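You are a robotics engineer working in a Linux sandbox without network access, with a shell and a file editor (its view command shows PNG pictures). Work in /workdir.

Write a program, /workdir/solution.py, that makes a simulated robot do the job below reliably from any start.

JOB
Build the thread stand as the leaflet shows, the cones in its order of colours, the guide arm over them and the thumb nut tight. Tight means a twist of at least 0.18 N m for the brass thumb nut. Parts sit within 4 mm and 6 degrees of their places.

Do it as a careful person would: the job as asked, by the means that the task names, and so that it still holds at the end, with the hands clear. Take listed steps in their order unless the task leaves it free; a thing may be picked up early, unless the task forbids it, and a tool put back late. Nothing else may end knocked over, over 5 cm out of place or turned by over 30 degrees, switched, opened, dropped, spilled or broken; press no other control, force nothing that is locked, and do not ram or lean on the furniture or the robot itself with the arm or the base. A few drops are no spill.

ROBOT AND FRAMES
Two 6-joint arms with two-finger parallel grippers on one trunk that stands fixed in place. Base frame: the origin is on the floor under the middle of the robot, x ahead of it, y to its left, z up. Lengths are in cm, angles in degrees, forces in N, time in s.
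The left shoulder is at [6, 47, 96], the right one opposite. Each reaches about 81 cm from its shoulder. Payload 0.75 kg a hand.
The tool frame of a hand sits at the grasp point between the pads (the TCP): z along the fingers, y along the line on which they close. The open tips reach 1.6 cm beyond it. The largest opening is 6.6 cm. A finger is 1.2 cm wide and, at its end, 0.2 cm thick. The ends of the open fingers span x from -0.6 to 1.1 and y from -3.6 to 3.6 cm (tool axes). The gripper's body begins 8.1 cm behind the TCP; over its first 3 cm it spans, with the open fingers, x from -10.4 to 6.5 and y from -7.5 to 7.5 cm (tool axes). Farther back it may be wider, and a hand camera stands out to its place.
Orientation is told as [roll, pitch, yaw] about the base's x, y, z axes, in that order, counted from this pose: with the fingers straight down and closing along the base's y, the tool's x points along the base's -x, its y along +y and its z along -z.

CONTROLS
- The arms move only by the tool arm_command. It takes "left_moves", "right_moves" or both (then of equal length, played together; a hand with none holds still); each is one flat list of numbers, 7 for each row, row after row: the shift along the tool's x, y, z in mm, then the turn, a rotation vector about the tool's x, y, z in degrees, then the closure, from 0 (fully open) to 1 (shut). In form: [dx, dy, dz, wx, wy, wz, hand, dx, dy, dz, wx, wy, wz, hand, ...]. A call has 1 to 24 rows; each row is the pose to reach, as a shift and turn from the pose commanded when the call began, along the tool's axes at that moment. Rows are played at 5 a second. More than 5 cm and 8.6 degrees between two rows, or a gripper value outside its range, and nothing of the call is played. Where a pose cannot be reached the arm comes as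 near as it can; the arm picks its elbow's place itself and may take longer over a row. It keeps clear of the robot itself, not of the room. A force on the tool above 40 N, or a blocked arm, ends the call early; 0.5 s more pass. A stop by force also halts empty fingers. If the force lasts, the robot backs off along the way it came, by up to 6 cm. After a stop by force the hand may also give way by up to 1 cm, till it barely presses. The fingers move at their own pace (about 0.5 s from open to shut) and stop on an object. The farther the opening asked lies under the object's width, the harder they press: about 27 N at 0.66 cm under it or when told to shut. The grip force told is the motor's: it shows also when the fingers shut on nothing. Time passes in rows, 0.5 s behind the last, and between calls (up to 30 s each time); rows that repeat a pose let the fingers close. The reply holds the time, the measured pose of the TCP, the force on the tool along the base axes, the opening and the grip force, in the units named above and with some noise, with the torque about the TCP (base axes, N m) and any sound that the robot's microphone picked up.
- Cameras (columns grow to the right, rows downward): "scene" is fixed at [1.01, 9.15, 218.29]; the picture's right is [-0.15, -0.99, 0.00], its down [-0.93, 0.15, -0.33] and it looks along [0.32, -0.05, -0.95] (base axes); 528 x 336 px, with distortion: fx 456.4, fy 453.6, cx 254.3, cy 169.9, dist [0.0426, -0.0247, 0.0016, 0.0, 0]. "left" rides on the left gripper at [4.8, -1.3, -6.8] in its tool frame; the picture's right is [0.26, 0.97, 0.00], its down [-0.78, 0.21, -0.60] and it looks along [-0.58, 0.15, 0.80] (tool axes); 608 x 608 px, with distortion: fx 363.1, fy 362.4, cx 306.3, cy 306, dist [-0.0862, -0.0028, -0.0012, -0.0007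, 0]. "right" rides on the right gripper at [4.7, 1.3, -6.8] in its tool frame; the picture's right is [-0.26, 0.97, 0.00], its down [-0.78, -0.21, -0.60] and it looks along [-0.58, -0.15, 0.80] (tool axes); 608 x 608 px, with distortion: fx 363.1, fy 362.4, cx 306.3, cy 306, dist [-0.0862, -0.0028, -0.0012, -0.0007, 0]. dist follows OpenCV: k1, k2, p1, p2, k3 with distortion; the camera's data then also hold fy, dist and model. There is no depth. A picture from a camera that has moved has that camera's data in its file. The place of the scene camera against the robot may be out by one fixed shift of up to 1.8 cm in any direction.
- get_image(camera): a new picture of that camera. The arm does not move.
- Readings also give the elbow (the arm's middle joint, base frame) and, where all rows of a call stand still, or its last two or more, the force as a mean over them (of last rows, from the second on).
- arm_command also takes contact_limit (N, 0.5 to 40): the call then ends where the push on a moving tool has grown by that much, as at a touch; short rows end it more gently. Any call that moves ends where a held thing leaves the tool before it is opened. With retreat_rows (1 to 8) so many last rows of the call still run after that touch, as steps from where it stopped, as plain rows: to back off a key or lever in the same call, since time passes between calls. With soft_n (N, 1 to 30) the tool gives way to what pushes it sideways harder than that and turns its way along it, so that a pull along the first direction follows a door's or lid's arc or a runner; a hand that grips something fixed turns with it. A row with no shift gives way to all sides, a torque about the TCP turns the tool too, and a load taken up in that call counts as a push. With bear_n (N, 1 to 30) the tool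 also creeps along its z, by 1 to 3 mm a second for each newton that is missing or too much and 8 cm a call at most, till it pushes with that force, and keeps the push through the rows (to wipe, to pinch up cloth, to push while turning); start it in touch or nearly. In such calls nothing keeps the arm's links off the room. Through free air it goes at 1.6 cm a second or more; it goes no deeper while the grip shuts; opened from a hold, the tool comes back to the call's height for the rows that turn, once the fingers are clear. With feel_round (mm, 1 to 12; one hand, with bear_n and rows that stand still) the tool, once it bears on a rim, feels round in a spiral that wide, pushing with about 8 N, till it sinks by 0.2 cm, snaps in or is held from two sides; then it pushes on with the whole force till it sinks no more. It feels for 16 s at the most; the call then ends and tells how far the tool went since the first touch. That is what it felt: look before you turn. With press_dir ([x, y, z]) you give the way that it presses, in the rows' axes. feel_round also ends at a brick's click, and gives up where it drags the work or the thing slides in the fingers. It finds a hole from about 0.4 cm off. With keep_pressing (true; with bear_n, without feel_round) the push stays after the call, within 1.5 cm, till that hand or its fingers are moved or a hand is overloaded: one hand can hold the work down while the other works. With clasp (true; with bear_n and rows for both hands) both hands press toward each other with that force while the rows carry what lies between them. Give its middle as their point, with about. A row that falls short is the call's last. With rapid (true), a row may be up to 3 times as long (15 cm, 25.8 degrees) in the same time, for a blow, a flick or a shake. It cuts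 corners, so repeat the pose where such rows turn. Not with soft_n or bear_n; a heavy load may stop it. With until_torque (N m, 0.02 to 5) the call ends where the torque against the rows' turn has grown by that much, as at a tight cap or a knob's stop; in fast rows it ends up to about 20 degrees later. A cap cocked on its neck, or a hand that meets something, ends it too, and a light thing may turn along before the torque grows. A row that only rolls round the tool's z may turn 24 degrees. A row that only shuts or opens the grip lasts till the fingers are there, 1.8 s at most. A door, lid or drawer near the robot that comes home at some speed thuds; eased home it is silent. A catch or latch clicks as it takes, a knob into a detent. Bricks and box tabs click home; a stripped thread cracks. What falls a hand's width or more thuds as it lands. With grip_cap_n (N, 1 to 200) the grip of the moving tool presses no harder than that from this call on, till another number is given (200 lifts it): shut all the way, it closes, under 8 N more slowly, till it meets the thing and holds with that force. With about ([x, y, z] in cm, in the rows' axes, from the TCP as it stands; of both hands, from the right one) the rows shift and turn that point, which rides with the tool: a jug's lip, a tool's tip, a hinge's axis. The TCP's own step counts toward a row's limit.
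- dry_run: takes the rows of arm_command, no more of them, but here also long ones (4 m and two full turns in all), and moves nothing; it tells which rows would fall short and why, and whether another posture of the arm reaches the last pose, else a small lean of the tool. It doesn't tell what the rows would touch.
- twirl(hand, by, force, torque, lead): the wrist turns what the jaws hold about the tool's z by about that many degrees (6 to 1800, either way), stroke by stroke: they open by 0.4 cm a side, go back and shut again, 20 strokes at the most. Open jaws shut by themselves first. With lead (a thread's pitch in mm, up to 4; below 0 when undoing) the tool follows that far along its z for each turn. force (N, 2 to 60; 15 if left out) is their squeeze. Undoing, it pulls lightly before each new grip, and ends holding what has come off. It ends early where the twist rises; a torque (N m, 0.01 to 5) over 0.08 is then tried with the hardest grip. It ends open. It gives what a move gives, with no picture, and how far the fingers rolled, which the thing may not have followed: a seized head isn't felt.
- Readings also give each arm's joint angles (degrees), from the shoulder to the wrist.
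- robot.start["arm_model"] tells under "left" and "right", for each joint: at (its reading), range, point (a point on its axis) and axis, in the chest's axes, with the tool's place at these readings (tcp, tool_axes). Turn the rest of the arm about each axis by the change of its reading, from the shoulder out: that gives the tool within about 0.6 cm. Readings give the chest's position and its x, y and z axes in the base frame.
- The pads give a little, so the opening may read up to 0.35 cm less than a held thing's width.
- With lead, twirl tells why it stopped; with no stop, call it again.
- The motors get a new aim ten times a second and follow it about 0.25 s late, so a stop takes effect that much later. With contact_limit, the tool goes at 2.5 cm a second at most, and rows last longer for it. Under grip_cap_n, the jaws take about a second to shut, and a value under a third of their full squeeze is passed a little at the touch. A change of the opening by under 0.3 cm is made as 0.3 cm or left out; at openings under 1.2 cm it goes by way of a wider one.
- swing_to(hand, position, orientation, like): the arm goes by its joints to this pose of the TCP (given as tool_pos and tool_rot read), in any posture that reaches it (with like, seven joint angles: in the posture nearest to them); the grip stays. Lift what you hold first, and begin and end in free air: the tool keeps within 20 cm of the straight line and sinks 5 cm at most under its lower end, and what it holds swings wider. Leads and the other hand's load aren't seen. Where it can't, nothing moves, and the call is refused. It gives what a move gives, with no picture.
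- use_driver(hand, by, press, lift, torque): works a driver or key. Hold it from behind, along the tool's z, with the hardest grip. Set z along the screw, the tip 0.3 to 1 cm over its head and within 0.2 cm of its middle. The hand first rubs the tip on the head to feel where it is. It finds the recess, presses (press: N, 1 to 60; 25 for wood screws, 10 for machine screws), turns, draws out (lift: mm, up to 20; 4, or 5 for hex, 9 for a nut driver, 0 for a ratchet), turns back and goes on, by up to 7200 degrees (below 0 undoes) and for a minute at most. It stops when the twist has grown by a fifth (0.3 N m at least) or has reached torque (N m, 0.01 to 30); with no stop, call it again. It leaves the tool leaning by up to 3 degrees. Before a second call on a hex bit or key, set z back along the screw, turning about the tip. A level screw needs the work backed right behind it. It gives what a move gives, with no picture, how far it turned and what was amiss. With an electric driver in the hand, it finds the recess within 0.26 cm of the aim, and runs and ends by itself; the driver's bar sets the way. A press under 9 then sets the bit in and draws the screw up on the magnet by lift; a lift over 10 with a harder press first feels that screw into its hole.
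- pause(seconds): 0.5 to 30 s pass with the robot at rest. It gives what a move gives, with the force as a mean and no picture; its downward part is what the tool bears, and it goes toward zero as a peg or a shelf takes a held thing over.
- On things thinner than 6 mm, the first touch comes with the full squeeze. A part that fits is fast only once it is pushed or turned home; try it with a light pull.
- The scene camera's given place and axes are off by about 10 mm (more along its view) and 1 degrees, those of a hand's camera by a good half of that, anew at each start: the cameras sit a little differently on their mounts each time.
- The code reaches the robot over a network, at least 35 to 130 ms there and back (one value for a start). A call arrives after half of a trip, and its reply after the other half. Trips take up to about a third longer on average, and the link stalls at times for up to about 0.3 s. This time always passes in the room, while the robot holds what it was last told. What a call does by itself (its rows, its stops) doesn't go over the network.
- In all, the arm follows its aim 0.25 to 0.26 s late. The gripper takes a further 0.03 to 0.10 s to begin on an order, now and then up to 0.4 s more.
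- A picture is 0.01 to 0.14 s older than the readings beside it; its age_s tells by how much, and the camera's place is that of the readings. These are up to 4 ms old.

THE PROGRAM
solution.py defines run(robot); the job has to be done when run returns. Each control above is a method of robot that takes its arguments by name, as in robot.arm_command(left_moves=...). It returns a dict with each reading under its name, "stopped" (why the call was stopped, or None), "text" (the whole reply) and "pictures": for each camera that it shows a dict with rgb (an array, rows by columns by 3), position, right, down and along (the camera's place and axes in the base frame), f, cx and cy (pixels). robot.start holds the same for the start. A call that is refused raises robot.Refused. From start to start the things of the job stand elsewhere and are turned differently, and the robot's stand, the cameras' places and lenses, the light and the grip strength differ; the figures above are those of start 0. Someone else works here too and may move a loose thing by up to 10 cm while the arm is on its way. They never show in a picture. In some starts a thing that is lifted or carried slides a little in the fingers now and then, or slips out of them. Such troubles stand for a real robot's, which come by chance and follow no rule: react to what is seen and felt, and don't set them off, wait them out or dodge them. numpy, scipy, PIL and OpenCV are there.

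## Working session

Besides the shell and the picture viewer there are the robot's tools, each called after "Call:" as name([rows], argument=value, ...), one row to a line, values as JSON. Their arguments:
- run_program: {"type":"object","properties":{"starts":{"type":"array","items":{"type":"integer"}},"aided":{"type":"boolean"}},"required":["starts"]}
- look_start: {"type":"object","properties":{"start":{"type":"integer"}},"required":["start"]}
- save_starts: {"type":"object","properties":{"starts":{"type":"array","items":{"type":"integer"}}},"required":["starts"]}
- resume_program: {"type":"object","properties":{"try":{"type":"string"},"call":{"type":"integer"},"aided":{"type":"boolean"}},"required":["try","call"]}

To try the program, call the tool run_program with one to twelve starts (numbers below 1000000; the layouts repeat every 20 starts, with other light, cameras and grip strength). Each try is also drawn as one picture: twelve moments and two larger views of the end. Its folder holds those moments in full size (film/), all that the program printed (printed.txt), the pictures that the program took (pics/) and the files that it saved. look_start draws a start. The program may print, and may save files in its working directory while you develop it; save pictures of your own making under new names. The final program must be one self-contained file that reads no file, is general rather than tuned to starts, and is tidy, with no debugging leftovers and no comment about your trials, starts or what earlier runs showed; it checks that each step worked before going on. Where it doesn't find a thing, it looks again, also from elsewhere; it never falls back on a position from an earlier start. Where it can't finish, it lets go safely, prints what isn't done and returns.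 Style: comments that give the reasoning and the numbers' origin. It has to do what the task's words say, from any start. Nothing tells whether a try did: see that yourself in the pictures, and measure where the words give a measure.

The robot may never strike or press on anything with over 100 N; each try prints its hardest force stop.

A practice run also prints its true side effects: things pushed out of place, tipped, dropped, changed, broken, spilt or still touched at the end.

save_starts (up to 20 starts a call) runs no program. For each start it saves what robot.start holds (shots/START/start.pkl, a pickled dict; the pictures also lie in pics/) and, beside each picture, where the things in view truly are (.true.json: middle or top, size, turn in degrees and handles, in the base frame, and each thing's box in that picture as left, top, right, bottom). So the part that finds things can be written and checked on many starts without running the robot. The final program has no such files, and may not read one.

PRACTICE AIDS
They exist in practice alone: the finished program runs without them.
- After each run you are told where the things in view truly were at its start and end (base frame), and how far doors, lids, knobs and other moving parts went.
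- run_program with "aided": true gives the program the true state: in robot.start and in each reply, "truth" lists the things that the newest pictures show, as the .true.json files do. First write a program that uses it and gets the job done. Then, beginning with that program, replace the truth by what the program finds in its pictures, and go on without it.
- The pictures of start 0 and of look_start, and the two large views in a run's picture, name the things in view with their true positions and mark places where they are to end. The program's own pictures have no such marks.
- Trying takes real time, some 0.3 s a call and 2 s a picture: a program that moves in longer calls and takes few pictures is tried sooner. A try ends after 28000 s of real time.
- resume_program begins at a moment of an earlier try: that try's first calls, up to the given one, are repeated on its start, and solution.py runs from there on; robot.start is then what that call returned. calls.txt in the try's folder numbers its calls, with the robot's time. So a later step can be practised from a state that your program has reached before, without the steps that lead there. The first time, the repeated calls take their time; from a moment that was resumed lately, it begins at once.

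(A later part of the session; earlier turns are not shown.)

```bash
    """How far a part has to rise to be 2 cm clear of its seat."""
    return 2 + (seat.entry - seat.height if seat else 0)


def sweep(arm, room, grip, place, tilt):
    """The headings, highest first, through which a tilted hand can swing round an upright axis."""
    middle = bearing(place[:3, 3] - arm.kin.shoulder)

    def within_reach(heading):
        joints = [arm.joints_for(raised(grip.tool(place, heading, tilt), height)) for height in (0, 1)]
        return all(allowed(arm, q) and q[2] > 24 and abs(q[4]) > 14 and room.gap(arm, q, grip.width + SLACK) > 1 for q in joints)

    sides = [list(itertools.takewhile(within_reach, middle + way * np.arange(0, 70, 3.5))) for way in (1, -1)]
    return np.array(sides[0][:0:-1] + sides[1])
'''),
('''def best_stance(arm, room, kind, grip, place, tilt, rise, turns=None):
    if grip.facing is None:
        headings = bearing(place[:3, 3] - arm.kin.shoulder) + (np.arange(-100, 101, 12.5) if turns is None else np.array(turns))
''', '''def best_stance(arm, room, kind, grip, place, tilt, rise):
    if grip.facing is None:
        headings = bearing(place[:3, 3] - arm.kin.shoulder) + np.arange(-100, 101, 12.5)
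'''))

s = open('src/i_job.py').read()
head = s[:s.index('    def post_watcher(')]
open('src/i_job.py', 'w').write(head + '''    def post_watcher(self, thing, seat, giving, postures, skip=0):
        """Put the idle arm where it sees the part meet its seat from the side, clear of the other's postures."""
        arm, watcher = giving.arm, self.other(giving.arm)
        room = Room(self.scene, (), np.vstack([arm_balls(arm, q, 4.0) for q in [*postures, *giving.joints[[0, -1]]]]))
        tool = giving.grip.tool(seat.at(seat.entry), giving.heading, giving.tilt)
        targets = [seat.at(seat.entry + h)[:3, 3] for h in (-1.5, 0, 0.8)]
        screens = [(HAND, tool, 0.5)] + [(other.kind.shape, other.world, 0.2) for other in self.scene.things
                                         if other not in (thing, seat.parent, *self.touched_at(seat))]
        across = targets[1] - apply(tool, arm.seat[:3, 3])
        for q in itertools.islice(self.viewpoints(watcher, targets, room, across, screens=screens), skip, skip + 4) if seat.parent else ():
            try:
                self.travel(watcher, q)
            except Trouble:
                continue
            watcher.set_opening(OPEN)
            return watcher
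        self.park(watcher)
        return None

    def touched_at(self, seat):
        """The rod that a seat is on, with all that is on it already."""
        on_a_rod = seat and seat.parent and seat.parent.kind in RODS
        return [seat.parent] + self.scene.riders(seat.parent) if on_a_rod else []

    def close_on(self, arm, thing, grip):
        arm.set_opening(0)
        if not grip.width - 0.55 < arm.width < grip.width + 0.3:  # the pads give by up to 0.35 cm
            raise Trouble(f"the fingers shut to {arm.width:.1f} cm on the {thing.kind.name}")

    def take(self, thing, stance):
        """Come down on a part, looking again on the way in case it has been moved, grip it and lift it."""
        arm, grip, kind = stance.arm, stance.grip, thing.kind
        planned, lift = thing.place.copy(), max(clearing(thing.seat), 3.0)

        def goal(height):
            turned = wrapped(bearing(thing.place[:3, 0]) - bearing(planned[:3, 0])) if kind.symmetry else 0
            return raised(grip.tool(thing.place, stance.heading + turned, stance.tilt), height)

        def check(doubt):
            if not thing.seat:
                thing.loosen(spread([doubt, doubt, 0], [0, 0, 5 * doubt * bool(kind.symmetry)]))
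            if not self.sees(thing, arm):
                thing.misses += 1
            if thing.misses or np.linalg.norm(apply(thing.place, grip.point) - apply(planned, grip.point)) > 0.8:
                raise Trouble(f"the {kind.name} isn't where it was")

        top = max(hover(kind, grip), clearing(thing.seat) * bool(self.touched_at(thing.seat)))
        self.travel(arm, arm.joints_for(goal(top)))
        arm.set_opening(min(grip.width + SLACK, OPEN))
        check(0.15)
        arm.line(goal(hover(kind, grip) - 2.2))
        check(0.03)
        arm.settle(goal(0), 0.15, PAD, speed=5)
        check(0.03)
        if np.linalg.norm(arm.miss(goal(0), PAD)[:3]) > 0.25:
            arm.settle(goal(0), 0.2, PAD)
        self.close_on(arm, thing, grip)
        held = inv(arm.tool) @ thing.place
        held[1, 3] -= apply(held, grip.point)[1]  # the fingers centre it
        arm.load, arm.load_width, arm.grip, arm.source = thing, arm.width, grip, thing.seat
        thing.place, thing.holder, thing.seat = held, arm, None
        self.belief.renew(thing.slot, loose_in_hand(thing, grip, 0.1, 1.5))
        arm.line(raised(arm.tool, lift), speed=5, free=False)
        self.check_load(arm)

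    def check_load(self, arm, watcher=None, slide=0.03, turn=0.4):
        """Measure how the part sits in the hand; if it has slid, search farther round."""
        thing = arm.load
        for slide, turn in ((slide, turn), (0.3, 4), (0.7, 10)):
            arm.check_grip()
            thing.loosen(loose_in_hand(thing, arm.grip, slide, turn))
            shots = self.look(arm, watcher)
            if thing in shots[0].seen:
                return
        if thing not in shots[-1].seen:
            raise Trouble(f"the {thing.kind.name} can't be made out in the {arm.side} hand")

    def tool_over(self, seat, stance, height, aside=(0, 0)):
        """The tool's pose that puts the part in hand on the seat's axis, turned as the stance has it."""
        thing, target = stance.arm.load, seat.at(height)
        turned = target[:3, :3].T @ grip_axes(stance.heading, stance.tilt) @ thing.place[:3, :3]
        yaw = math.degrees(math.atan2(turned[1, 0] - turned[0, 1], turned[0, 0] + turned[1, 1]))
        if thing.kind.symmetry:
            yaw -= wrapped(yaw, thing.kind.symmetry)
        return target @ pose(rz(yaw), [*aside, 0]) @ inv(thing.place)

    def offset(self, thing, seat):
        """A part's foot in the seat's frame, and the angle between their axes."""
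        relative = inv(seat.at(0)) @ thing.world
        return relative[:3, 3], angle(relative[:3, 2], UP)

    def line_up(self, seat, stance, watcher, height, aside):
        arm = stance.arm
        within = 0.3 if arm.load.kind is CONE else 0.08  # a cone's bore is wide; the chamfers of the others are 0.1 cm
        for _ in range(4):
            arm.settle(self.tool_over(seat, stance, height, aside), within, arm.load.place[:3, 3], speed=4, tries=3)
            self.check_load(arm, watcher)
            foot, lean = self.offset(arm.load, seat)
            if np.linalg.norm(foot[:2] - aside) < within and lean < 1.2:
                return

    def feel_after(self, seat, arm, watcher):
        if seat.parent and seat.parent.kind in RODS:
            self.scene.jostle(seat.parent)
        self.check_load(arm, watcher, 0.1, 1)

    def enter(self, seat, stance, watcher, entry):
        """Thread the part onto its seat. The arm gives about 1 cm for 7 N, so a miss only presses lightly.
        After two misses the aim goes round the place that the cameras tell, in case they are a little out."""
        arm, thing = stance.arm, stance.arm.load
        depth = min(0.9, entry - seat.height + 0.3)
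        for aside in [(0, 0)] * 2 + [(0.12, 0), (-0.12, 0), (0, 0.12), (0, -0.12)]:
            self.line_up(seat, stance, watcher, entry + 0.45, aside)
            arm.line(self.tool_over(seat, stance, entry - depth, aside), speed=2, free=False)
            self.feel_after(seat, arm, watcher)
            foot = self.offset(thing, seat)[0]
            if foot[2] < entry - 0.4 * depth and np.linalg.norm(foot[:2]) < 0.6:
                return
            arm.line(raised(arm.tool, entry + 0.8 - foot[2]), speed=3, free=False)
        raise Trouble(f"the {thing.kind.name} won't go onto its seat")

    def let_go(self, arm, seat):
        """Open the fingers. The part drops by what it still lacked, and settles within its play."""
        thing, arm.load = arm.load, None
        place, link = thing.frame()
        lacking = (seat.place[2, 3] - place[2, 3]) * UP
        tilt = 2.5 if thing.kind is GUIDE else 1.0
        thing.move_to(pose(place[:3, :3], place[:3, 3] + lacking), link, spread([0.1, 0.1, 0.15], [tilt, tilt, tilt * bool(thing.kind.symmetry)]))
        thing.seat = seat if seat.parent else None
        arm.set_opening(min(arm.grip.width + SLACK, OPEN))
        if self.touched_at(seat):
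            self.scene.jostle(seat.parent)

    def put(self, seat, stance, watcher):
        arm, thing = stance.arm, stance.arm.load
        self.travel(arm, arm.joints_for(self.tool_over(seat, stance, seat.entry + 2)))
        self.check_load(arm, watcher, 0.1, 1.5)
        for entry in seat.entries:
            self.enter(seat, stance, watcher, entry)
        for press in (0.2, 0.7, 1.3):  # cm beyond the seat: up to 9 N for a part that binds
            arm.line(self.tool_over(seat, stance, seat.height - press), speed=4, free=False)
            self.feel_after(seat, arm, watcher)
            if self.offset(thing, seat)[0][2] < seat.height + 0.2:
                break
        else:
            raise Trouble(f"the {thing.kind.name} doesn't go home")
        if press > 0.2:
            arm.line(raised(arm.tool, 0.02), free=False)
        self.let_go(arm, seat)
        arm.line(raised(arm.tool, max(hover(thing.kind, stance.grip), clearing(seat))), speed=8)
        return self.sees(thing, arm, watcher)


''')

sub('src/i_job.py', ('''PARKING = (22, 34, 34, -25, 0)
''', '''PARKING = (22, 34, 34, -25, 0)
RODS = (SPINDLE, MAST)
'''))

sub('src/f_arm.py',
('''        self.job, self.load, self.load_width = job, None, 0.0
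''', '''        self.job = job
        self.load, self.load_width, self.grip, self.source = None, 0.0, None, None  # the part in hand, and how it was taken
'''),
('''        if self.load and self.width < self.load_width - 0.5:
            raise Slipped(f"the {self.load.kind.name} slipped out of the {self.side} hand")
        raise Trouble(f"the {self.side} arm was stopped: {reply['stopped']}")
''', '''        self.check_grip()
        raise Trouble(f"the {self.side} arm was stopped: {reply['stopped']}")

    def check_grip(self):
        if self.load and self.width < self.load_width - min(0.6 * self.load_width, 0.8):
            raise Slipped(f"the {self.load.kind.name} slipped out of the {self.side} hand")
'''),
('''        if abs(closure - self.closure) > 0.01:
''', '''        if abs(closure - self.closure) > 0.01 or options:
'''))
E
cat > src/j_build.py <<'E'
# ---------------------------------------------------------------------------------------------
# The job
# ---------------------------------------------------------------------------------------------

BOSSES, SOCKET = [(0, PITCH), (0, 0), (0, -PITCH)], [(SOCKET_X, 0)]
# The leaflet's steps in their order: each kind's places on the base, left to right, and its height there.
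STEPS = {SPINDLE: (BOSSES, PLATE_TOP), DISH: (BOSSES, BOSS_TOP), SLEEVE: (BOSSES, BOSS_TOP + DISH_TOP),
         CONE: (BOSSES, BOSS_TOP + DISH_FLOOR), MAST: (SOCKET, PLATE_TOP), GUIDE: (SOCKET, PLATE_TOP + MAST_SHOULDER),
         NUT: (SOCKET, PLATE_TOP + STUD_TOP - NUT_COLLAR)}
TIGHT = 0.18  # N m, as the job says
SPARE_TRIES = 8  # for each step, beyond one for each part
AWKWARD = 7.0  # the cost of a carry above which it pays to look for one in two stages


class Job(Hands):
    def __init__(self, robot):
        super().__init__(robot)
        self.seats, self.roomy, self.tight = {}, {}, False

    def lookouts(self):
        """Go through the lookouts, with a picture at each."""
        for arm in self.arms:
            self.park(self.other(arm))
            arm.set_opening(OPEN)
            for lookout in LOOKOUTS:
                self.travel(arm, self.posture(arm, *lookout))
                yield self.look(arm)

    def survey(self):
        scene = self.scene
        for arm in self.arms:
            arm.line(raised(arm.tool, max(33 - arm.tool[2, 3], 0.5)))
        for _ in range(3):
            list(self.lookouts())
            if scene.all(LEAFLET) and all(len(scene.all(kind)) == count for kind, (count, _) in SOUGHT.items()):
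                break
        for kind in (BASE, LEAFLET, RACK):
            if not scene.all(kind):
                raise Trouble(f"the {kind.name} isn't to be seen")
        self.park(self.arms[1])
        for skip in range(0, 12, 3):
            if scene.leaflet_hues is None:
                self.look_at(self.arms[0], [apply(scene.one(LEAFLET).place @ LEAFLET_FACE, [0, 10.5, 5])], skip, distances=(35,))
        if scene.leaflet_hues is None:
            raise Trouble("the leaflet's colours can't be read")
        self.stock_rack()

    def stock_rack(self):
        """The rack looks the same from both ends; the mast, which towers over one of them, tells them apart."""
        rack = self.scene.one(RACK)
        arm = min(self.arms, key=lambda arm: np.linalg.norm(rack.place[:3, 3] - arm.kin.shoulder))
        for skip in range(0, 12, 3):
            shot = self.look_at(arm, [apply(rack.place, [0, y, 11]) for y in (-7, 7)], skip, distances=(30,), across=rack.place[:3, 1])
            ends = [Seat(rack, pose(None, [0, way * RACK_MAST, 0]), RACK_FLOOR) for way in (1, -1)] if shot else []
            supports = [self.scene.fit(shot, end.linked, MAST.shape, None, self.scene.screens(shot), IN_A_HOLE)[0].support for end in ends]
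            if shot and max(supports) > 0.45 and np.ptp(supports) > 0.12:
                break
        else:
            raise Trouble("the mast isn't to be seen in the rack")
        rack.place = rack.place @ pose(rz(180 * np.argmax(supports)))
        for kind, y in [(SPINDLE, y) for y in RACK_SPINDLES] + [(MAST, RACK_MAST)]:
            seat = Seat(rack, pose(None, [0, y, 0]), RACK_FLOOR, RACK_TOP)
            place, link = seat.linked()
            thing = self.scene.add(kind, place, IN_A_HOLE, link)
            thing.seat = seat
            self.scene.measure(shot, thing)

    def search(self, found, near=None):
        """Look round a point, then all over the bench, until `found()` holds."""
        for skip in (0, 5) if near is not None else ():
            for arm in sorted(self.arms, key=lambda arm: np.linalg.norm(near - arm.kin.shoulder)):
                if not found():
                    self.look_at(arm, [near], skip, distances=(25, 33), dips=(40, 60))
        lookouts = self.lookouts()
        while not found() and next(lookouts, None):
            pass
        return found()

    def occupant(self, seat):
        return next((thing for thing in self.scene.things if thing.seat is seat), None)

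    def nominal(self, kind):
        """Where the parts of a kind are to end."""
        spots, height = STEPS[kind]
        return [self.scene.one(BASE).place @ pose(None, [*spot, height]) for spot in spots]

    def make_seats(self, kind):
        """Rods go into the base; all else goes onto a rod, which may lean a little."""
        base, (spots, height) = self.scene.one(BASE), STEPS[kind]
        if kind in RODS:
            return [Seat(base, pose(None, [*spot, 0]), height, BOSS_TOP if kind is SPINDLE else SOCKET_TOP) for spot in spots]
        if spots is BOSSES:
            return [Seat(self.occupant(seat), np.eye(4), height - PLATE_TOP, SPINDLE_TOP) for seat in self.seats[SPINDLE]]
        mast = self.occupant(self.seats[MAST][0])
        yaw = bearing((inv(mast.place) @ base.place)[:3, 0])
        entries = (STUD_TOP, TENON_TOP) if kind is GUIDE else (STUD_TOP,)
        return [Seat(mast, pose(rz(yaw - wrapped(yaw, 90))), height - PLATE_TOP, *entries)]

    def taking(self, thing, but=(), to_come=()):
        room = Room(self.scene, [thing, *self.touched_at(thing.seat), *but], to_come=to_come)
        return stances(self.arms, room, thing.kind, thing.place, thing.seat)

    def giving(self, kind, seat):
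        return stances(self.arms, Room(self.scene, self.touched_at(seat)), kind, seat.place, seat)

    def bare_spots(self, thing):
        """Places on the bench where a part fits with room for the fingers, those in front of the base first."""
        kind, room = thing.kind, Room(self.scene, [thing], to_come=[(k, place) for k in STEPS for place in self.nominal(k)])
        best = apply(self.scene.one(BASE).place, [-14, 0, 0])[:2]
        on_the_bench = cv2.morphologyEx(self.scene.bare.astype(np.uint8), cv2.MORPH_CLOSE, np.ones((3, 3))) & (GRID[..., 0] > 26)
        outline = kind.shape.points[::5] * [1, 1, 0]
        for yaw in np.arange(0, kind.symmetry or 1, 30):
            mask = footprint(kind, yaw, 1.5)
            cover = cv2.filter2D(on_the_bench.astype(np.float32), -1, mask / mask.sum(), borderType=cv2.BORDER_CONSTANT)
            cells, chosen = GRID[::3, ::3][cover[::3, ::3] > 0.97], []
            for cell in sorted(cells, key=lambda cell: np.linalg.norm(cell - best)):
                place = pose(rz(yaw), [*cell, 0])
                if (all(np.linalg.norm(cell - other) > 6 for other in chosen)
                        and room.distances(np.c_[apply(place, outline), np.zeros(len(outline))]).min() > 3):
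                    chosen.append(cell)
                    yield Seat(None, place, 0.0)
                    if len(chosen) == (3 if kind.symmetry else 8):
                        break

    def best_relay(self, thing, taking, giving=None, to_come=()):
        """The cheapest first stage of a carry that goes on to `giving`: its total cost, its spot and its stances."""
        room, options = Room(self.scene, [thing], to_come=to_come), [(np.inf, None, None, None)]
        for spot in self.bare_spots(thing) if taking and thing.kind not in RODS else ():
            there = stances(self.arms, room, thing.kind, spot.place)
            cost, first, second = best_carry(taking, there)
            options.append((cost + best_carry(there, giving or there)[0], spot, first, second))
        return min(options, key=lambda option: option[0])

    def carry(self, thing, seat, taking, giving):
        """Take a part and put it on a seat. If it won't go on, try once more, watched from elsewhere."""
        arm = giving.arm
        watcher = self.post_watcher(thing, seat, giving, taking.joints[[0, -1]])
        self.take(thing, taking)
        try:
            seen = self.put(seat, giving, watcher)
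        except Trouble as trouble:
            if isinstance(trouble, Slipped) or not arm.load:
                raise
            print(f"{trouble}; trying again")
            self.back_off(arm)
            giving = self.stance_in_hand(arm, seat)
            seen = self.put(seat, giving, self.post_watcher(thing, seat, giving, [arm.q], 4))
        if seat.parent:
            self.verify(thing, seat, seen)

    def stance_in_hand(self, arm, seat):
        """A stance over a seat for a part as it now sits between the pads."""
        thing = arm.load
        self.check_load(arm)
        tilt = math.degrees(math.atan2(-thing.place[0, 2], -thing.place[2, 2]))
        option = best_stance(arm, Room(self.scene, self.touched_at(seat)), thing.kind, arm.grip, seat.place, tilt,
                             max(hover(thing.kind, arm.grip), clearing(seat)))
        if not option:
            raise Trouble(f"the {arm.side} arm can't get the {thing.kind.name} there as it holds it")
        return option

    def verify(self, thing, seat, seen):
        """The part has to show on its seat, within the job's 4 mm and 6 degrees less the doubt of the sighting."""
        sightings = thing.sightings - seen
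        if not seen:
            thing.loosen(spread([0.2, 0.2, 0.5], [2, 2, 0]))
        if not self.search(lambda: thing.sightings > sightings, seat.place[:3, 3]):
            self.lose(thing)
            raise Trouble(f"the {thing.kind.name} isn't on its seat")
        foot, lean = self.offset(thing, seat)
        if np.linalg.norm(foot - seat.height * UP) > 0.35 or lean > 5:
            thing.seat = Seat(seat.parent, seat.frame, foot[2], *seat.entries)
            raise Trouble(f"the {thing.kind.name} doesn't sit right")
        if thing.kind in RODS:
            self.scene.bed(thing)

    def lose(self, thing):
        """A part that has fallen is somewhere on the bench, most likely under where it was."""
        place = thing.world
        thing.move_to(pose(rz(bearing(place[:3, 0])), [*place[:2, 3], 0]), None, spread([1, 1, 0.01], [0.1, 0.1, 5]))
        thing.seat, thing.misses = None, 1

    def back_off(self, arm):
        """Straight up is free wherever the hands work: rods, holes and parts all stand upright."""
        if not arm.load:
            arm.set_opening(min(arm.width + SLACK, OPEN) if arm.closure > 0.99 else OPEN * (1 - arm.closure))
        load = outline_points(arm.load) if arm.load else None
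        for _ in range(6):
            goal = raised(arm.tool, 2.5)
            if self.room_for(arm).gap(arm, arm.q, arm.width, load) > 2 or not allowed(arm, arm.joints_for(goal)):
                return
            arm.line(goal, speed=5, free=False)

    def set_down(self, arm):
        """Put what a hand holds back into the rack, or on the bare bench."""
        thing = arm.load
        for seat in [arm.source] if thing.kind in RODS else self.bare_spots(thing):
            try:
                giving = self.stance_in_hand(arm, seat)
            except Slipped:
                raise
            except Trouble:
                continue
            return self.put(seat, giving, self.post_watcher(thing, seat, giving, [arm.q]))
        raise Trouble(f"there is no place to put the {thing.kind.name} down")

    def empty_hands(self):
        for arm in self.arms:
            try:
                arm.check_grip()
            except Slipped:
                self.lose(arm.load)
                arm.load = None
            self.back_off(arm)
        for arm in self.arms:
            if arm.load:
                self.set_down(arm)

    def suits(self, thing, seat):
        """A part that hangs on a seat has to be put right there; a cone goes where the leaflet shows its colour."""
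        def hangs_on(part):
            return bool(part.seat) and part.seat.parent is seat.parent and part.seat.frame is seat.frame

        if any(map(hangs_on, self.scene.all(thing.kind))):
            return hangs_on(thing)
        if thing.kind is CONE:
            return np.argmax(np.array(self.scene.leaflet_hues) @ thing.hue) == self.seats[CONE].index(seat)
        return True

    def advance(self, kind, seats):
        """Bring one part of a kind onto one of the open seats, or a stage nearer to it."""
        scene = self.scene
        if kind in SOUGHT and scene.count(kind) < SOUGHT[kind][0]:
            near = next((apply(stray.place, UP) for stray in scene.strays(kind)), None)
            self.search(lambda: scene.count(kind) == SOUGHT[kind][0], near)
        parts = [thing for thing in scene.all(kind) if thing.seat not in self.seats[kind] and thing not in scene.strays(kind)]
        taking, giving = {thing: self.taking(thing) for thing in parts}, {seat: self.giving(kind, seat) for seat in seats}
        carries = {(thing, seat): best_carry(taking[thing], giving[seat]) for thing in parts for seat in seats if self.suits(thing, seat)}
        if not carries:
            raise Trouble(f"no {kind.name} is to be found for the open seats")
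        # Parts are dealt out to the seats as a whole, so that no hard pair is left over for the end.
        deals = [[pair for pair in zip(order, seats) if pair in carries] for order in itertools.permutations(parts + [None] * len(seats), len(seats))]
        deal = min(deals, key=lambda deal: sum(min(carries[pair][0], 2 * AWKWARD) - 100 for pair in deal))
        # The seat that is hardest to reach is served first, while its neighbours are low.
        thing, seat = max(deal, key=lambda pair: (carries[pair][2].cost if carries[pair][2] else -1 - (not taking[pair[0]])))
        cost, first, second = carries[thing, seat]
        if cost > AWKWARD:
            relay = self.best_relay(thing, taking[thing], giving[seat])
            if relay[0] + 1 < cost:
                return self.carry(thing, *relay[1:])
        if not first:
            return self.make_room(thing)
        self.carry(thing, seat, first, second)

    def make_room(self, thing):
        """Move a loose neighbour that keeps the fingers from a part."""
        loose = [other for other in self.scene.things if other.kind in STEPS and not other.seat and other is not thing]
        for other in sorted(loose, key=lambda other: np.linalg.norm(other.place[:3, 3] - thing.place[:3, 3]))[:2]:
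            if len(self.taking(thing, [other])) > len(self.taking(thing)):
                relay = self.best_relay(other, self.taking(other))
                if relay[1]:
                    return self.carry(other, *relay[1:])
        raise Trouble(f"neither hand can get the {thing.kind.name} to its seat")

    def clear_ahead(self, kind):
        """Move away, while they can still be reached, the later parts that the growing stand would hem in."""
        order = list(STEPS)
        for thing in self.scene.things:
            if thing.kind in order[order.index(kind) + 1:] and not thing.seat and not thing.misses and not self.roomy.get(thing):
                earlier = order[:order.index(thing.kind)]
                gone = [other for other in self.scene.things if other.kind in earlier]
                to_come = [(k, place) for k in earlier + [thing.kind] * (STEPS[thing.kind][0] is BOSSES) for place in self.nominal(k)]
                later = min((option.cost for option in self.taking(thing, gone, to_come).values()), default=np.inf)
                if later > 3:
                    taking = self.taking(thing)
                    relay = self.best_relay(thing, taking, to_come=to_come)
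                    if not relay[1] or relay[2].cost + 1 > later:
                        continue
                    self.carry(thing, *relay[1:])
                self.roomy[thing] = True

    def persist(self, done, act, tries):
        """Act until a step is done. After any trouble the hands are emptied and the bench is seen afresh."""
        upset = False
        for _ in range(tries):
            try:
                if upset:
                    self.empty_hands()
                upset = False
                if done():
                    return
                act()
            except Trouble as trouble:
                print(trouble)
                upset = True
        if upset or not done():
            raise Trouble("too many tries have failed")

    def install(self, kind):
        seats = self.seats[kind] = self.make_seats(kind)

        def act():
            self.clear_ahead(kind)
            self.advance(kind, [seat for seat in seats if not self.occupant(seat)])

        self.persist(lambda: all(map(self.occupant, seats)), act, len(seats) + SPARE_TRIES)

    def tighten(self):
        """Screw the nut down. It is too far for an upright hand, so a tilted one swings round the stud in strokes.

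        The pads are the torque limit: squeezing with 27 N they slip on the nut at about 0.35 N m. The twist is
        what the joints' torque at the end of a stroke has over that of a stroke with open fingers."""
        scene, seat = self.scene, self.seats[NUT][0]
        nut, grip, home = self.occupant(seat), Grip((0, 0, 1.2), 2.74), MAST_SHOULDER + HUB_TOP
        room = Room(scene, self.touched_at(seat))
        options = [(sweep(arm, room, grip, seat.at(home), tilt), arm, tilt) for arm in self.arms for tilt in TILTS]
        options = [(headings, arm, tilt) for headings, arm, tilt in options
                   if len(headings) > 4 and stance(arm, room, grip, nut.place, np.median(headings), tilt, hover(NUT, grip))]
        if not options:
            raise Trouble("neither hand can turn the thumb nut")
        headings, arm, tilt = max(options, key=lambda option: np.ptp(option[0]) - 1.2 * option[2])
        middle, stroke = np.median(headings), headings[::2]

        def at(heading, height=0.0):
            return raised(grip.tool(nut.place, heading, tilt), height)

        def turn_to(heading, height=0.0, **options):
            now = bearing(-arm.tool[:3, 0] + arm.tool[:3, 2])
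            count = math.ceil(abs(wrapped(heading - now)) / 7 + 0.01)
            reply = arm.follow([at(now + wrapped(heading - now) * k / count, height * min(k / 3, 1)) for k in range(1, count + 1)], **options)
            return reply[arm.side + "_torque"][2]

        def look_again():
            scene.jostle(seat.parent)
            for doubt in (0.03, 0.3):
                nut.loosen(spread([0, 0, doubt], 0))
                if self.sees(nut, arm):
                    return self.offset(nut, seat)[0][2]
            self.lose(nut)
            raise Trouble("the thumb nut has come off the stud")

        self.park(self.other(arm))
        self.travel(arm, arm.joints_for(at(middle, hover(NUT, grip))))
        arm.set_opening(grip.width + SLACK, grip_cap_n=27)
        look_again()
        arm.settle(at(middle), 0.2, PAD, speed=5)
        idle, twists = [], [0.0]
        for _ in range(3):
            turn_to(stroke[0])
            idle.append(turn_to(stroke[-1]))
        for _ in range(round(2 * (seat.height - home) / THREAD * 360 / np.ptp(stroke))):
            turn_to(stroke[0])
            gap = look_again() - home
            arm.settle(at(stroke[0]), 0.15, PAD, tries=2)
            self.close_on(arm, nut, grip)
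            # A light push makes the thread take hold; near the hub the finger tips have no room for it.
            twists.append(turn_to(stroke[-1], -float(np.clip(gap - 0.35, 0.02, 0.3)), free=False) - np.median(idle))
            arm.set_opening(grip.width + SLACK)
            nut.place = raised(nut.place, -THREAD * np.ptp(stroke) / 360 * (gap > 0))
            # A reading is good to 0.035 N m, so two in a row have to clear the limit by that much between them.
            if min(twists[-2:]) > TIGHT and np.mean(twists[-2:]) > TIGHT + 0.035:
                self.tight = gap < 0.3
                break
        turn_to(middle)
        arm.line(at(middle, hover(NUT, grip)))
        if not self.tight:
            raise Trouble("the thumb nut hasn't come down tight on the guide arm")
        seat.height = home
        print(f"the thumb nut holds a twist of {np.mean(twists[-2:]):.2f} N m")

    def build(self):
        self.persist(lambda: self.scene.all(MAST), self.survey, 3)
        for kind in STEPS:
            self.install(kind)
        self.persist(lambda: self.tight, lambda: self.tighten() if self.occupant(self.seats[NUT][0]) else self.install(NUT), 5)

    def undone(self):
        """What is missing or out of place, as last seen."""
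        faults = []
        for kind, (spots, _) in STEPS.items():
            right = 0
            for seat in filter(self.occupant, self.seats.get(kind, [])):
                foot, lean = self.offset(self.occupant(seat), seat)
                right += np.linalg.norm(foot - seat.height * UP) < 0.4 and lean < 6
            if right < len(spots):
                faults.append(f"{kind.name}: {right} of {len(spots)} in place")
        return faults + ["the thumb nut isn't tight"] * (not self.tight)

    def finish(self):
        """Empty the hands, look the stand over and take the arms out of the way."""
        def look_over():
            for arm in self.arms if self.scene.all(BASE) else ():
                self.look_at(arm, [apply(self.scene.one(BASE).place, [2, 0, z]) for z in (3, 22)], distances=(36,), dips=(25, 40))
                self.park(arm)

        for action in (self.empty_hands, self.empty_hands, look_over):
            try:
                action()
            except Trouble as trouble:
                print(trouble)


def run(robot):
    job = Job(robot)
    try:
        job.build()
    except Trouble as trouble:
        print(f"giving up: {trouble}")
    job.finish()
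    faults = job.undone()
    print("not done: " + "; ".join(faults) if faults else "the thread stand is built")
E
python - <<'E'
def sub(p, *pairs):
    s = open(p).read()
    for a, b in pairs:
        assert s.count(a) == 1, (p, a, s.count(a))
        s = s.replace(a, b)
    open(p, 'w').write(s)
sub('/workdir/src/i_job.py',
('across=None, distances=(19, 25, 33), screens=()):','across=None, distances=(19, 25, 33), dips=(12, 25, 40, 60), screens=()):'),
('np.arange(-75, 76, 15), (12, 25, 40, 60), distances)','np.arange(-75, 76, 15), dips, distances)'))
sub('/workdir/dev/dbg.py',
('def run(robot):\n    REC[0] = Rec(robot)','real_run = run\ndef main(robot): real_run(robot)\n_print = print\ndef print(*a, **k):\n    if "file" not in k: say("PRINT #%d" % nth(), *a); _print("#%d" % nth(), *a)\n    else: _print(*a, **k)\ndef run(robot):\n    REC[0] = Rec(robot)'),
('for _n in ("enter", "travel"): wrap(Hands, _n)','''for _n in ("enter", "travel"): wrap(Hands, _n)
def _ck(job, kind): job.call("pause", seconds=0.5); checkpoint(kind.name.split()[-1], job); say("HUES", job.scene.leaflet_hues, [unit(c.hue + 1e-9) for c in job.scene.all(CONE)]) if kind is SPINDLE else None
wrap(Job, "install", before=_ck)
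def _tg(job): job.call("pause", seconds=0.5); checkpoint("tighten", job)
wrap(Job, "tighten", before=_tg)
wrap(Job, "lose", before=lambda job, t: say("LOSE", tag(t), t.world[:3, 3]))
wrap(Job, "best_relay", after=lambda job, r, t, *a, **k: say("RELAY", tag(t), t.place[:3, 3], "%.1f" % r[0], r[1] and r[1].place[:3, 3]))
wrap(Thing, "move_to", before=lambda t, p, *a: None if t.holder else say("MOVED", tag(t), t.place[:3, 3], p[:3, 3]))
wrap(Arm, "follow", after=lambda arm, r, poses, **k: say("   #%d follow %s" % (nth(), arm.side[0]), state(arm)) if not arm.load and k.get("free") is False and len(poses) > 4 else None)'''))
E
cd dev; echo > m0.py; ./mk.sh m0; python -m pyflakes ../solution.py 2>&1 | head
```

```text
python3.13: No module named pyflakes
```

```bash
cd /workdir; wc -l src/*.py dev/dbg.py; cat dev/mk.sh; cat src/i_job.py
```

```text
   197 src/a_geometry.py
   202 src/b_shapes.py
   202 src/c_vision.py
   177 src/d_belief.py
   290 src/e_scene.py
   140 src/f_arm.py
   137 src/g_room.py
   126 src/h_plan.py
   253 src/i_job.py
   411 src/j_build.py
   107 dev/dbg.py
  2242 total
#!/bin/bash
cat /workdir/src/*.py /workdir/dev/dbg.py /workdir/dev/$1.py > /workdir/solution.py; python -m py_compile /workdir/solution.py
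# ---------------------------------------------------------------------------------------------
# The robot's skills: looking, travelling, taking a part and putting it on its seat
# ---------------------------------------------------------------------------------------------

# Tool poses of the left arm (x, y, z, heading, tilt), mirrored for the right one. They are high enough to
# clear anything in the kit, cover the bench between them, and differ enough to show the joints' errors.
LOOKOUTS = [(33, 8, 34, -10, -8), (36, 10, 30, -12, 20), (28, 24, 32, -40, 5), (32, 27, 36, 5, -12), (48, 30, 35, 0, -5),
            (50, 24, 33, -85, -10)]
PARKING = (22, 34, 34, -25, 0)
RODS = (SPINDLE, MAST)


def loose_in_hand(thing, grip, slide, turn):
    """The doubt of a held part: it can slide between the pads and turn about their axis, but hardly else."""
    lever = carried(np.eye(6), -thing.place[:3, :3] @ grip.point)
    return lever @ spread([slide, 0.03 + slide / 6, slide], [0.3 + turn / 6, turn, 0.3 + turn / 6]) @ lever.T


class Hands:
    def __init__(self, robot):
        self.robot, self.belief, self.rng = robot, Belief(), np.random.default_rng(1)
        self.arms = [Arm(self, "left"), Arm(self, "right")]
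        self.scene = Scene(self.belief, self.arms)

    def call(self, control, **arguments):
        reply = getattr(self.robot, control)(**arguments)
        for arm in self.arms:
            arm.take_readings(reply)
        return reply

    def other(self, arm):
        return self.arms[arm is self.arms[0]]

    def look(self, *arms):
        """All pictures are taken before any is worked on, since the joints creep meanwhile."""
        arms = [arm for arm in arms if arm]
        pictures = [self.robot.get_image(camera=arm.side)["pictures"][arm.side] for arm in arms]
        shots = [self.scene.develop(arm, picture) for arm, picture in zip(arms, pictures)]
        for shot in shots:
            self.scene.take_in(shot)
        return shots

    def sees(self, thing, *arms):
        return any(thing in shot.seen for shot in self.look(*arms))

    def posture(self, arm, x, y, z, heading, tilt):
        side = 1 if arm.side == "left" else -1
        return arm.joints_for(pose(grip_axes(side * heading, tilt), [x, side * y, z]))

    def room_for(self, arm, but=()):
        other = self.other(arm)
        return Room(self.scene, but, arm_balls(other, other.q, other.width))

    def travel(self, arm, q, ask_for_room=True):
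        if not allowed(arm, q):
            raise Trouble(f"the {arm.side} arm doesn't reach there")
        path = route(arm, q, self.room_for(arm), self.rng)
        if path is None and ask_for_room and not self.other(arm).load:
            self.park(self.other(arm), False)
            path = route(arm, q, self.room_for(arm), self.rng)
        if path is None:
            raise Trouble(f"no clear way for the {arm.side} arm")
        for waypoint in path:
            if np.abs(waypoint - arm.q).max() > 0.3 or not arm.synced:
                arm.swing(waypoint)

    def park(self, arm, ask_for_room=True):
        self.travel(arm, self.posture(arm, *PARKING), ask_for_room)

    def viewpoints(self, arm, targets, room, across=None, distances=(19, 25, 33), dips=(12, 25, 40, 60), screens=()):
        """Postures from which the arm's camera sees the target points, the best first. Seen at a right
        angle to the direction `across`, they show just what another camera can't tell: the depth."""
        middle, found = np.mean(targets, 0), []
        radial = bearing(middle - arm.kin.shoulder)
        for heading, dip, distance in itertools.product(radial + np.arange(-75, 76, 15), dips, distances):
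            # The camera looks 36 degrees above the fingers; the targets go 10 degrees below its axis,
            # where the fingers hide nothing.
            R = grip_axes(heading, 90 - dip - 36 + 10)
            ray = rz(bearing(R @ arm.seat[:3, 2])) @ rot([0, dip * DEG, 0])[:, 0]
            eye = middle - distance * ray
            q = arm.joints_for(pose(R, eye - R @ arm.seat[:3, 3]))
            if allowed(arm, q):
                cost = distance / 15 + abs(dip - 28) / 60 + abs(heading - radial) / 200
                cost += 0 if across is None else 2.5 * abs(ray @ unit(across))
                found.append((cost + 8 * hidden_by(screens, eye, np.array(targets)).mean(), q))
        found.sort(key=lambda option: option[0])
        return (q for _, q in found if room.gap(arm, q, OPEN) > 2)

    def look_at(self, arm, targets, skip=0, **options):
        screens = [(thing.kind.shape, thing.world, 0.2) for thing in self.scene.things
                   if np.linalg.norm(thing.world[:2, 3] - np.mean(targets, 0)[:2]) > 1.5]
        for q in itertools.islice(self.viewpoints(arm, targets, self.room_for(arm), screens=screens, **options), skip, skip + 6):
            try:
                self.travel(arm, q)
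            except Trouble:
                continue
            arm.set_opening(OPEN)
            return self.look(arm)[0]
        return None

    def post_watcher(self, thing, seat, giving, postures, skip=0):
        """Put the idle arm where it sees the part meet its seat from the side, clear of the other's postures."""
        arm, watcher = giving.arm, self.other(giving.arm)
        room = Room(self.scene, (), np.vstack([arm_balls(arm, q, 4.0) for q in [*postures, *giving.joints[[0, -1]]]]))
        tool = giving.grip.tool(seat.at(seat.entry), giving.heading, giving.tilt)
        targets = [seat.at(seat.entry + h)[:3, 3] for h in (-1.5, 0, 0.8)]
        screens = [(HAND, tool, 0.5)] + [(other.kind.shape, other.world, 0.2) for other in self.scene.things
                                         if other not in (thing, seat.parent, *self.touched_at(seat))]
        across = targets[1] - apply(tool, arm.seat[:3, 3])
        for q in itertools.islice(self.viewpoints(watcher, targets, room, across, screens=screens), skip, skip + 4) if seat.parent else ():
            try:
                self.travel(watcher, q)
            except Trouble:
                continue
            watcher.set_opening(OPEN)
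            return watcher
        self.park(watcher)
        return None

    def touched_at(self, seat):
        """The rod that a seat is on, with all that is on it already."""
        on_a_rod = seat and seat.parent and seat.parent.kind in RODS
        return [seat.parent] + self.scene.riders(seat.parent) if on_a_rod else []

    def close_on(self, arm, thing, grip):
        arm.set_opening(0)
        if not grip.width - 0.55 < arm.width < grip.width + 0.3:  # the pads give by up to 0.35 cm
            raise Trouble(f"the fingers shut to {arm.width:.1f} cm on the {thing.kind.name}")

    def take(self, thing, stance):
        """Come down on a part, looking again on the way in case it has been moved, grip it and lift it."""
        arm, grip, kind = stance.arm, stance.grip, thing.kind
        planned, lift = thing.place.copy(), max(clearing(thing.seat), 3.0)

        def goal(height):
            turned = wrapped(bearing(thing.place[:3, 0]) - bearing(planned[:3, 0])) if kind.symmetry else 0
            return raised(grip.tool(thing.place, stance.heading + turned, stance.tilt), height)

        def check(doubt):
            if not thing.seat:
                thing.loosen(spread([doubt, doubt, 0], [0, 0, 5 * doubt * bool(kind.symmetry)]))
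            if not self.sees(thing, arm):
                thing.misses += 1
            if thing.misses or np.linalg.norm(apply(thing.place, grip.point) - apply(planned, grip.point)) > 0.8:
                raise Trouble(f"the {kind.name} isn't where it was")

        top = max(hover(kind, grip), clearing(thing.seat) * bool(self.touched_at(thing.seat)))
        self.travel(arm, arm.joints_for(goal(top)))
        arm.set_opening(min(grip.width + SLACK, OPEN))
        check(0.15)
        arm.line(goal(hover(kind, grip) - 2.2))
        check(0.03)
        arm.settle(goal(0), 0.15, PAD, speed=5)
        check(0.03)
        if np.linalg.norm(arm.miss(goal(0), PAD)[:3]) > 0.25:
            arm.settle(goal(0), 0.2, PAD)
        self.close_on(arm, thing, grip)
        held = inv(arm.tool) @ thing.place
        held[1, 3] -= apply(held, grip.point)[1]  # the fingers centre it
        arm.load, arm.load_width, arm.grip, arm.source = thing, arm.width, grip, thing.seat
        thing.place, thing.holder, thing.seat = held, arm, None
        self.belief.renew(thing.slot, loose_in_hand(thing, grip, 0.1, 1.5))
        arm.line(raised(arm.tool, lift), speed=5, free=False)
        self.check_load(arm)

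    def check_load(self, arm, watcher=None, slide=0.03, turn=0.4):
        """Measure how the part sits in the hand; if it has slid, search farther round."""
        thing = arm.load
        for slide, turn in ((slide, turn), (0.3, 4), (0.7, 10)):
            arm.check_grip()
            thing.loosen(loose_in_hand(thing, arm.grip, slide, turn))
            shots = self.look(arm, watcher)
            if thing in shots[0].seen:
                return
        if thing not in shots[-1].seen:
            raise Trouble(f"the {thing.kind.name} can't be made out in the {arm.side} hand")

    def tool_over(self, seat, stance, height, aside=(0, 0)):
        """The tool's pose that puts the part in hand on the seat's axis, turned as the stance has it."""
        thing, target = stance.arm.load, seat.at(height)
        turned = target[:3, :3].T @ grip_axes(stance.heading, stance.tilt) @ thing.place[:3, :3]
        yaw = math.degrees(math.atan2(turned[1, 0] - turned[0, 1], turned[0, 0] + turned[1, 1]))
        if thing.kind.symmetry:
            yaw -= wrapped(yaw, thing.kind.symmetry)
        return target @ pose(rz(yaw), [*aside, 0]) @ inv(thing.place)

    def offset(self, thing, seat):
        """A part's foot in the seat's frame, and the angle between their axes."""
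        relative = inv(seat.at(0)) @ thing.world
        return relative[:3, 3], angle(relative[:3, 2], UP)

    def line_up(self, seat, stance, watcher, height, aside):
        arm = stance.arm
        within = 0.3 if arm.load.kind is CONE else 0.08  # a cone's bore is wide; the chamfers of the others are 0.1 cm
        for _ in range(4):
            arm.settle(self.tool_over(seat, stance, height, aside), within, arm.load.place[:3, 3], speed=4, tries=3)
            self.check_load(arm, watcher)
            foot, lean = self.offset(arm.load, seat)
            if np.linalg.norm(foot[:2] - aside) < within and lean < 1.2:
                return

    def feel_after(self, seat, arm, watcher):
        if seat.parent and seat.parent.kind in RODS:
            self.scene.jostle(seat.parent)
        self.check_load(arm, watcher, 0.1, 1)

    def enter(self, seat, stance, watcher, entry):
        """Thread the part onto its seat. The arm gives about 1 cm for 7 N, so a miss only presses lightly.
        After two misses the aim goes round the place that the cameras tell, in case they are a little out."""
        arm, thing = stance.arm, stance.arm.load
        depth = min(0.9, entry - seat.height + 0.3)
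        for aside in [(0, 0)] * 2 + [(0.12, 0), (-0.12, 0), (0, 0.12), (0, -0.12)]:
            self.line_up(seat, stance, watcher, entry + 0.45, aside)
            arm.line(self.tool_over(seat, stance, entry - depth, aside), speed=2, free=False)
            self.feel_after(seat, arm, watcher)
            foot = self.offset(thing, seat)[0]
            if foot[2] < entry - 0.4 * depth and np.linalg.norm(foot[:2]) < 0.6:
                return
            arm.line(raised(arm.tool, entry + 0.8 - foot[2]), speed=3, free=False)
        raise Trouble(f"the {thing.kind.name} won't go onto its seat")

    def let_go(self, arm, seat):
        """Open the fingers. The part drops by what it still lacked, and settles within its play."""
        thing, arm.load = arm.load, None
        place, link = thing.frame()
        lacking = (seat.place[2, 3] - place[2, 3]) * UP
        tilt = 2.5 if thing.kind is GUIDE else 1.0
        thing.move_to(pose(place[:3, :3], place[:3, 3] + lacking), link, spread([0.1, 0.1, 0.15], [tilt, tilt, tilt * bool(thing.kind.symmetry)]))
        thing.seat = seat if seat.parent else None
        arm.set_opening(min(arm.grip.width + SLACK, OPEN))
        if self.touched_at(seat):
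            self.scene.jostle(seat.parent)

    def put(self, seat, stance, watcher):
        arm, thing = stance.arm, stance.arm.load
        self.travel(arm, arm.joints_for(self.tool_over(seat, stance, seat.entry + 2)))
        self.check_load(arm, watcher, 0.1, 1.5)
        for entry in seat.entries:
            self.enter(seat, stance, watcher, entry)
        for press in (0.2, 0.7, 1.3):  # cm beyond the seat: up to 9 N for a part that binds
            arm.line(self.tool_over(seat, stance, seat.height - press), speed=4, free=False)
            self.feel_after(seat, arm, watcher)
            if self.offset(thing, seat)[0][2] < seat.height + 0.2:
                break
        else:
            raise Trouble(f"the {thing.kind.name} doesn't go home")
        if press > 0.2:
            arm.line(raised(arm.tool, 0.02), free=False)
        self.let_go(arm, seat)
        arm.line(raised(arm.tool, max(hover(thing.kind, stance.grip), clearing(seat))), speed=8)
        return self.sees(thing, arm, watcher)
```

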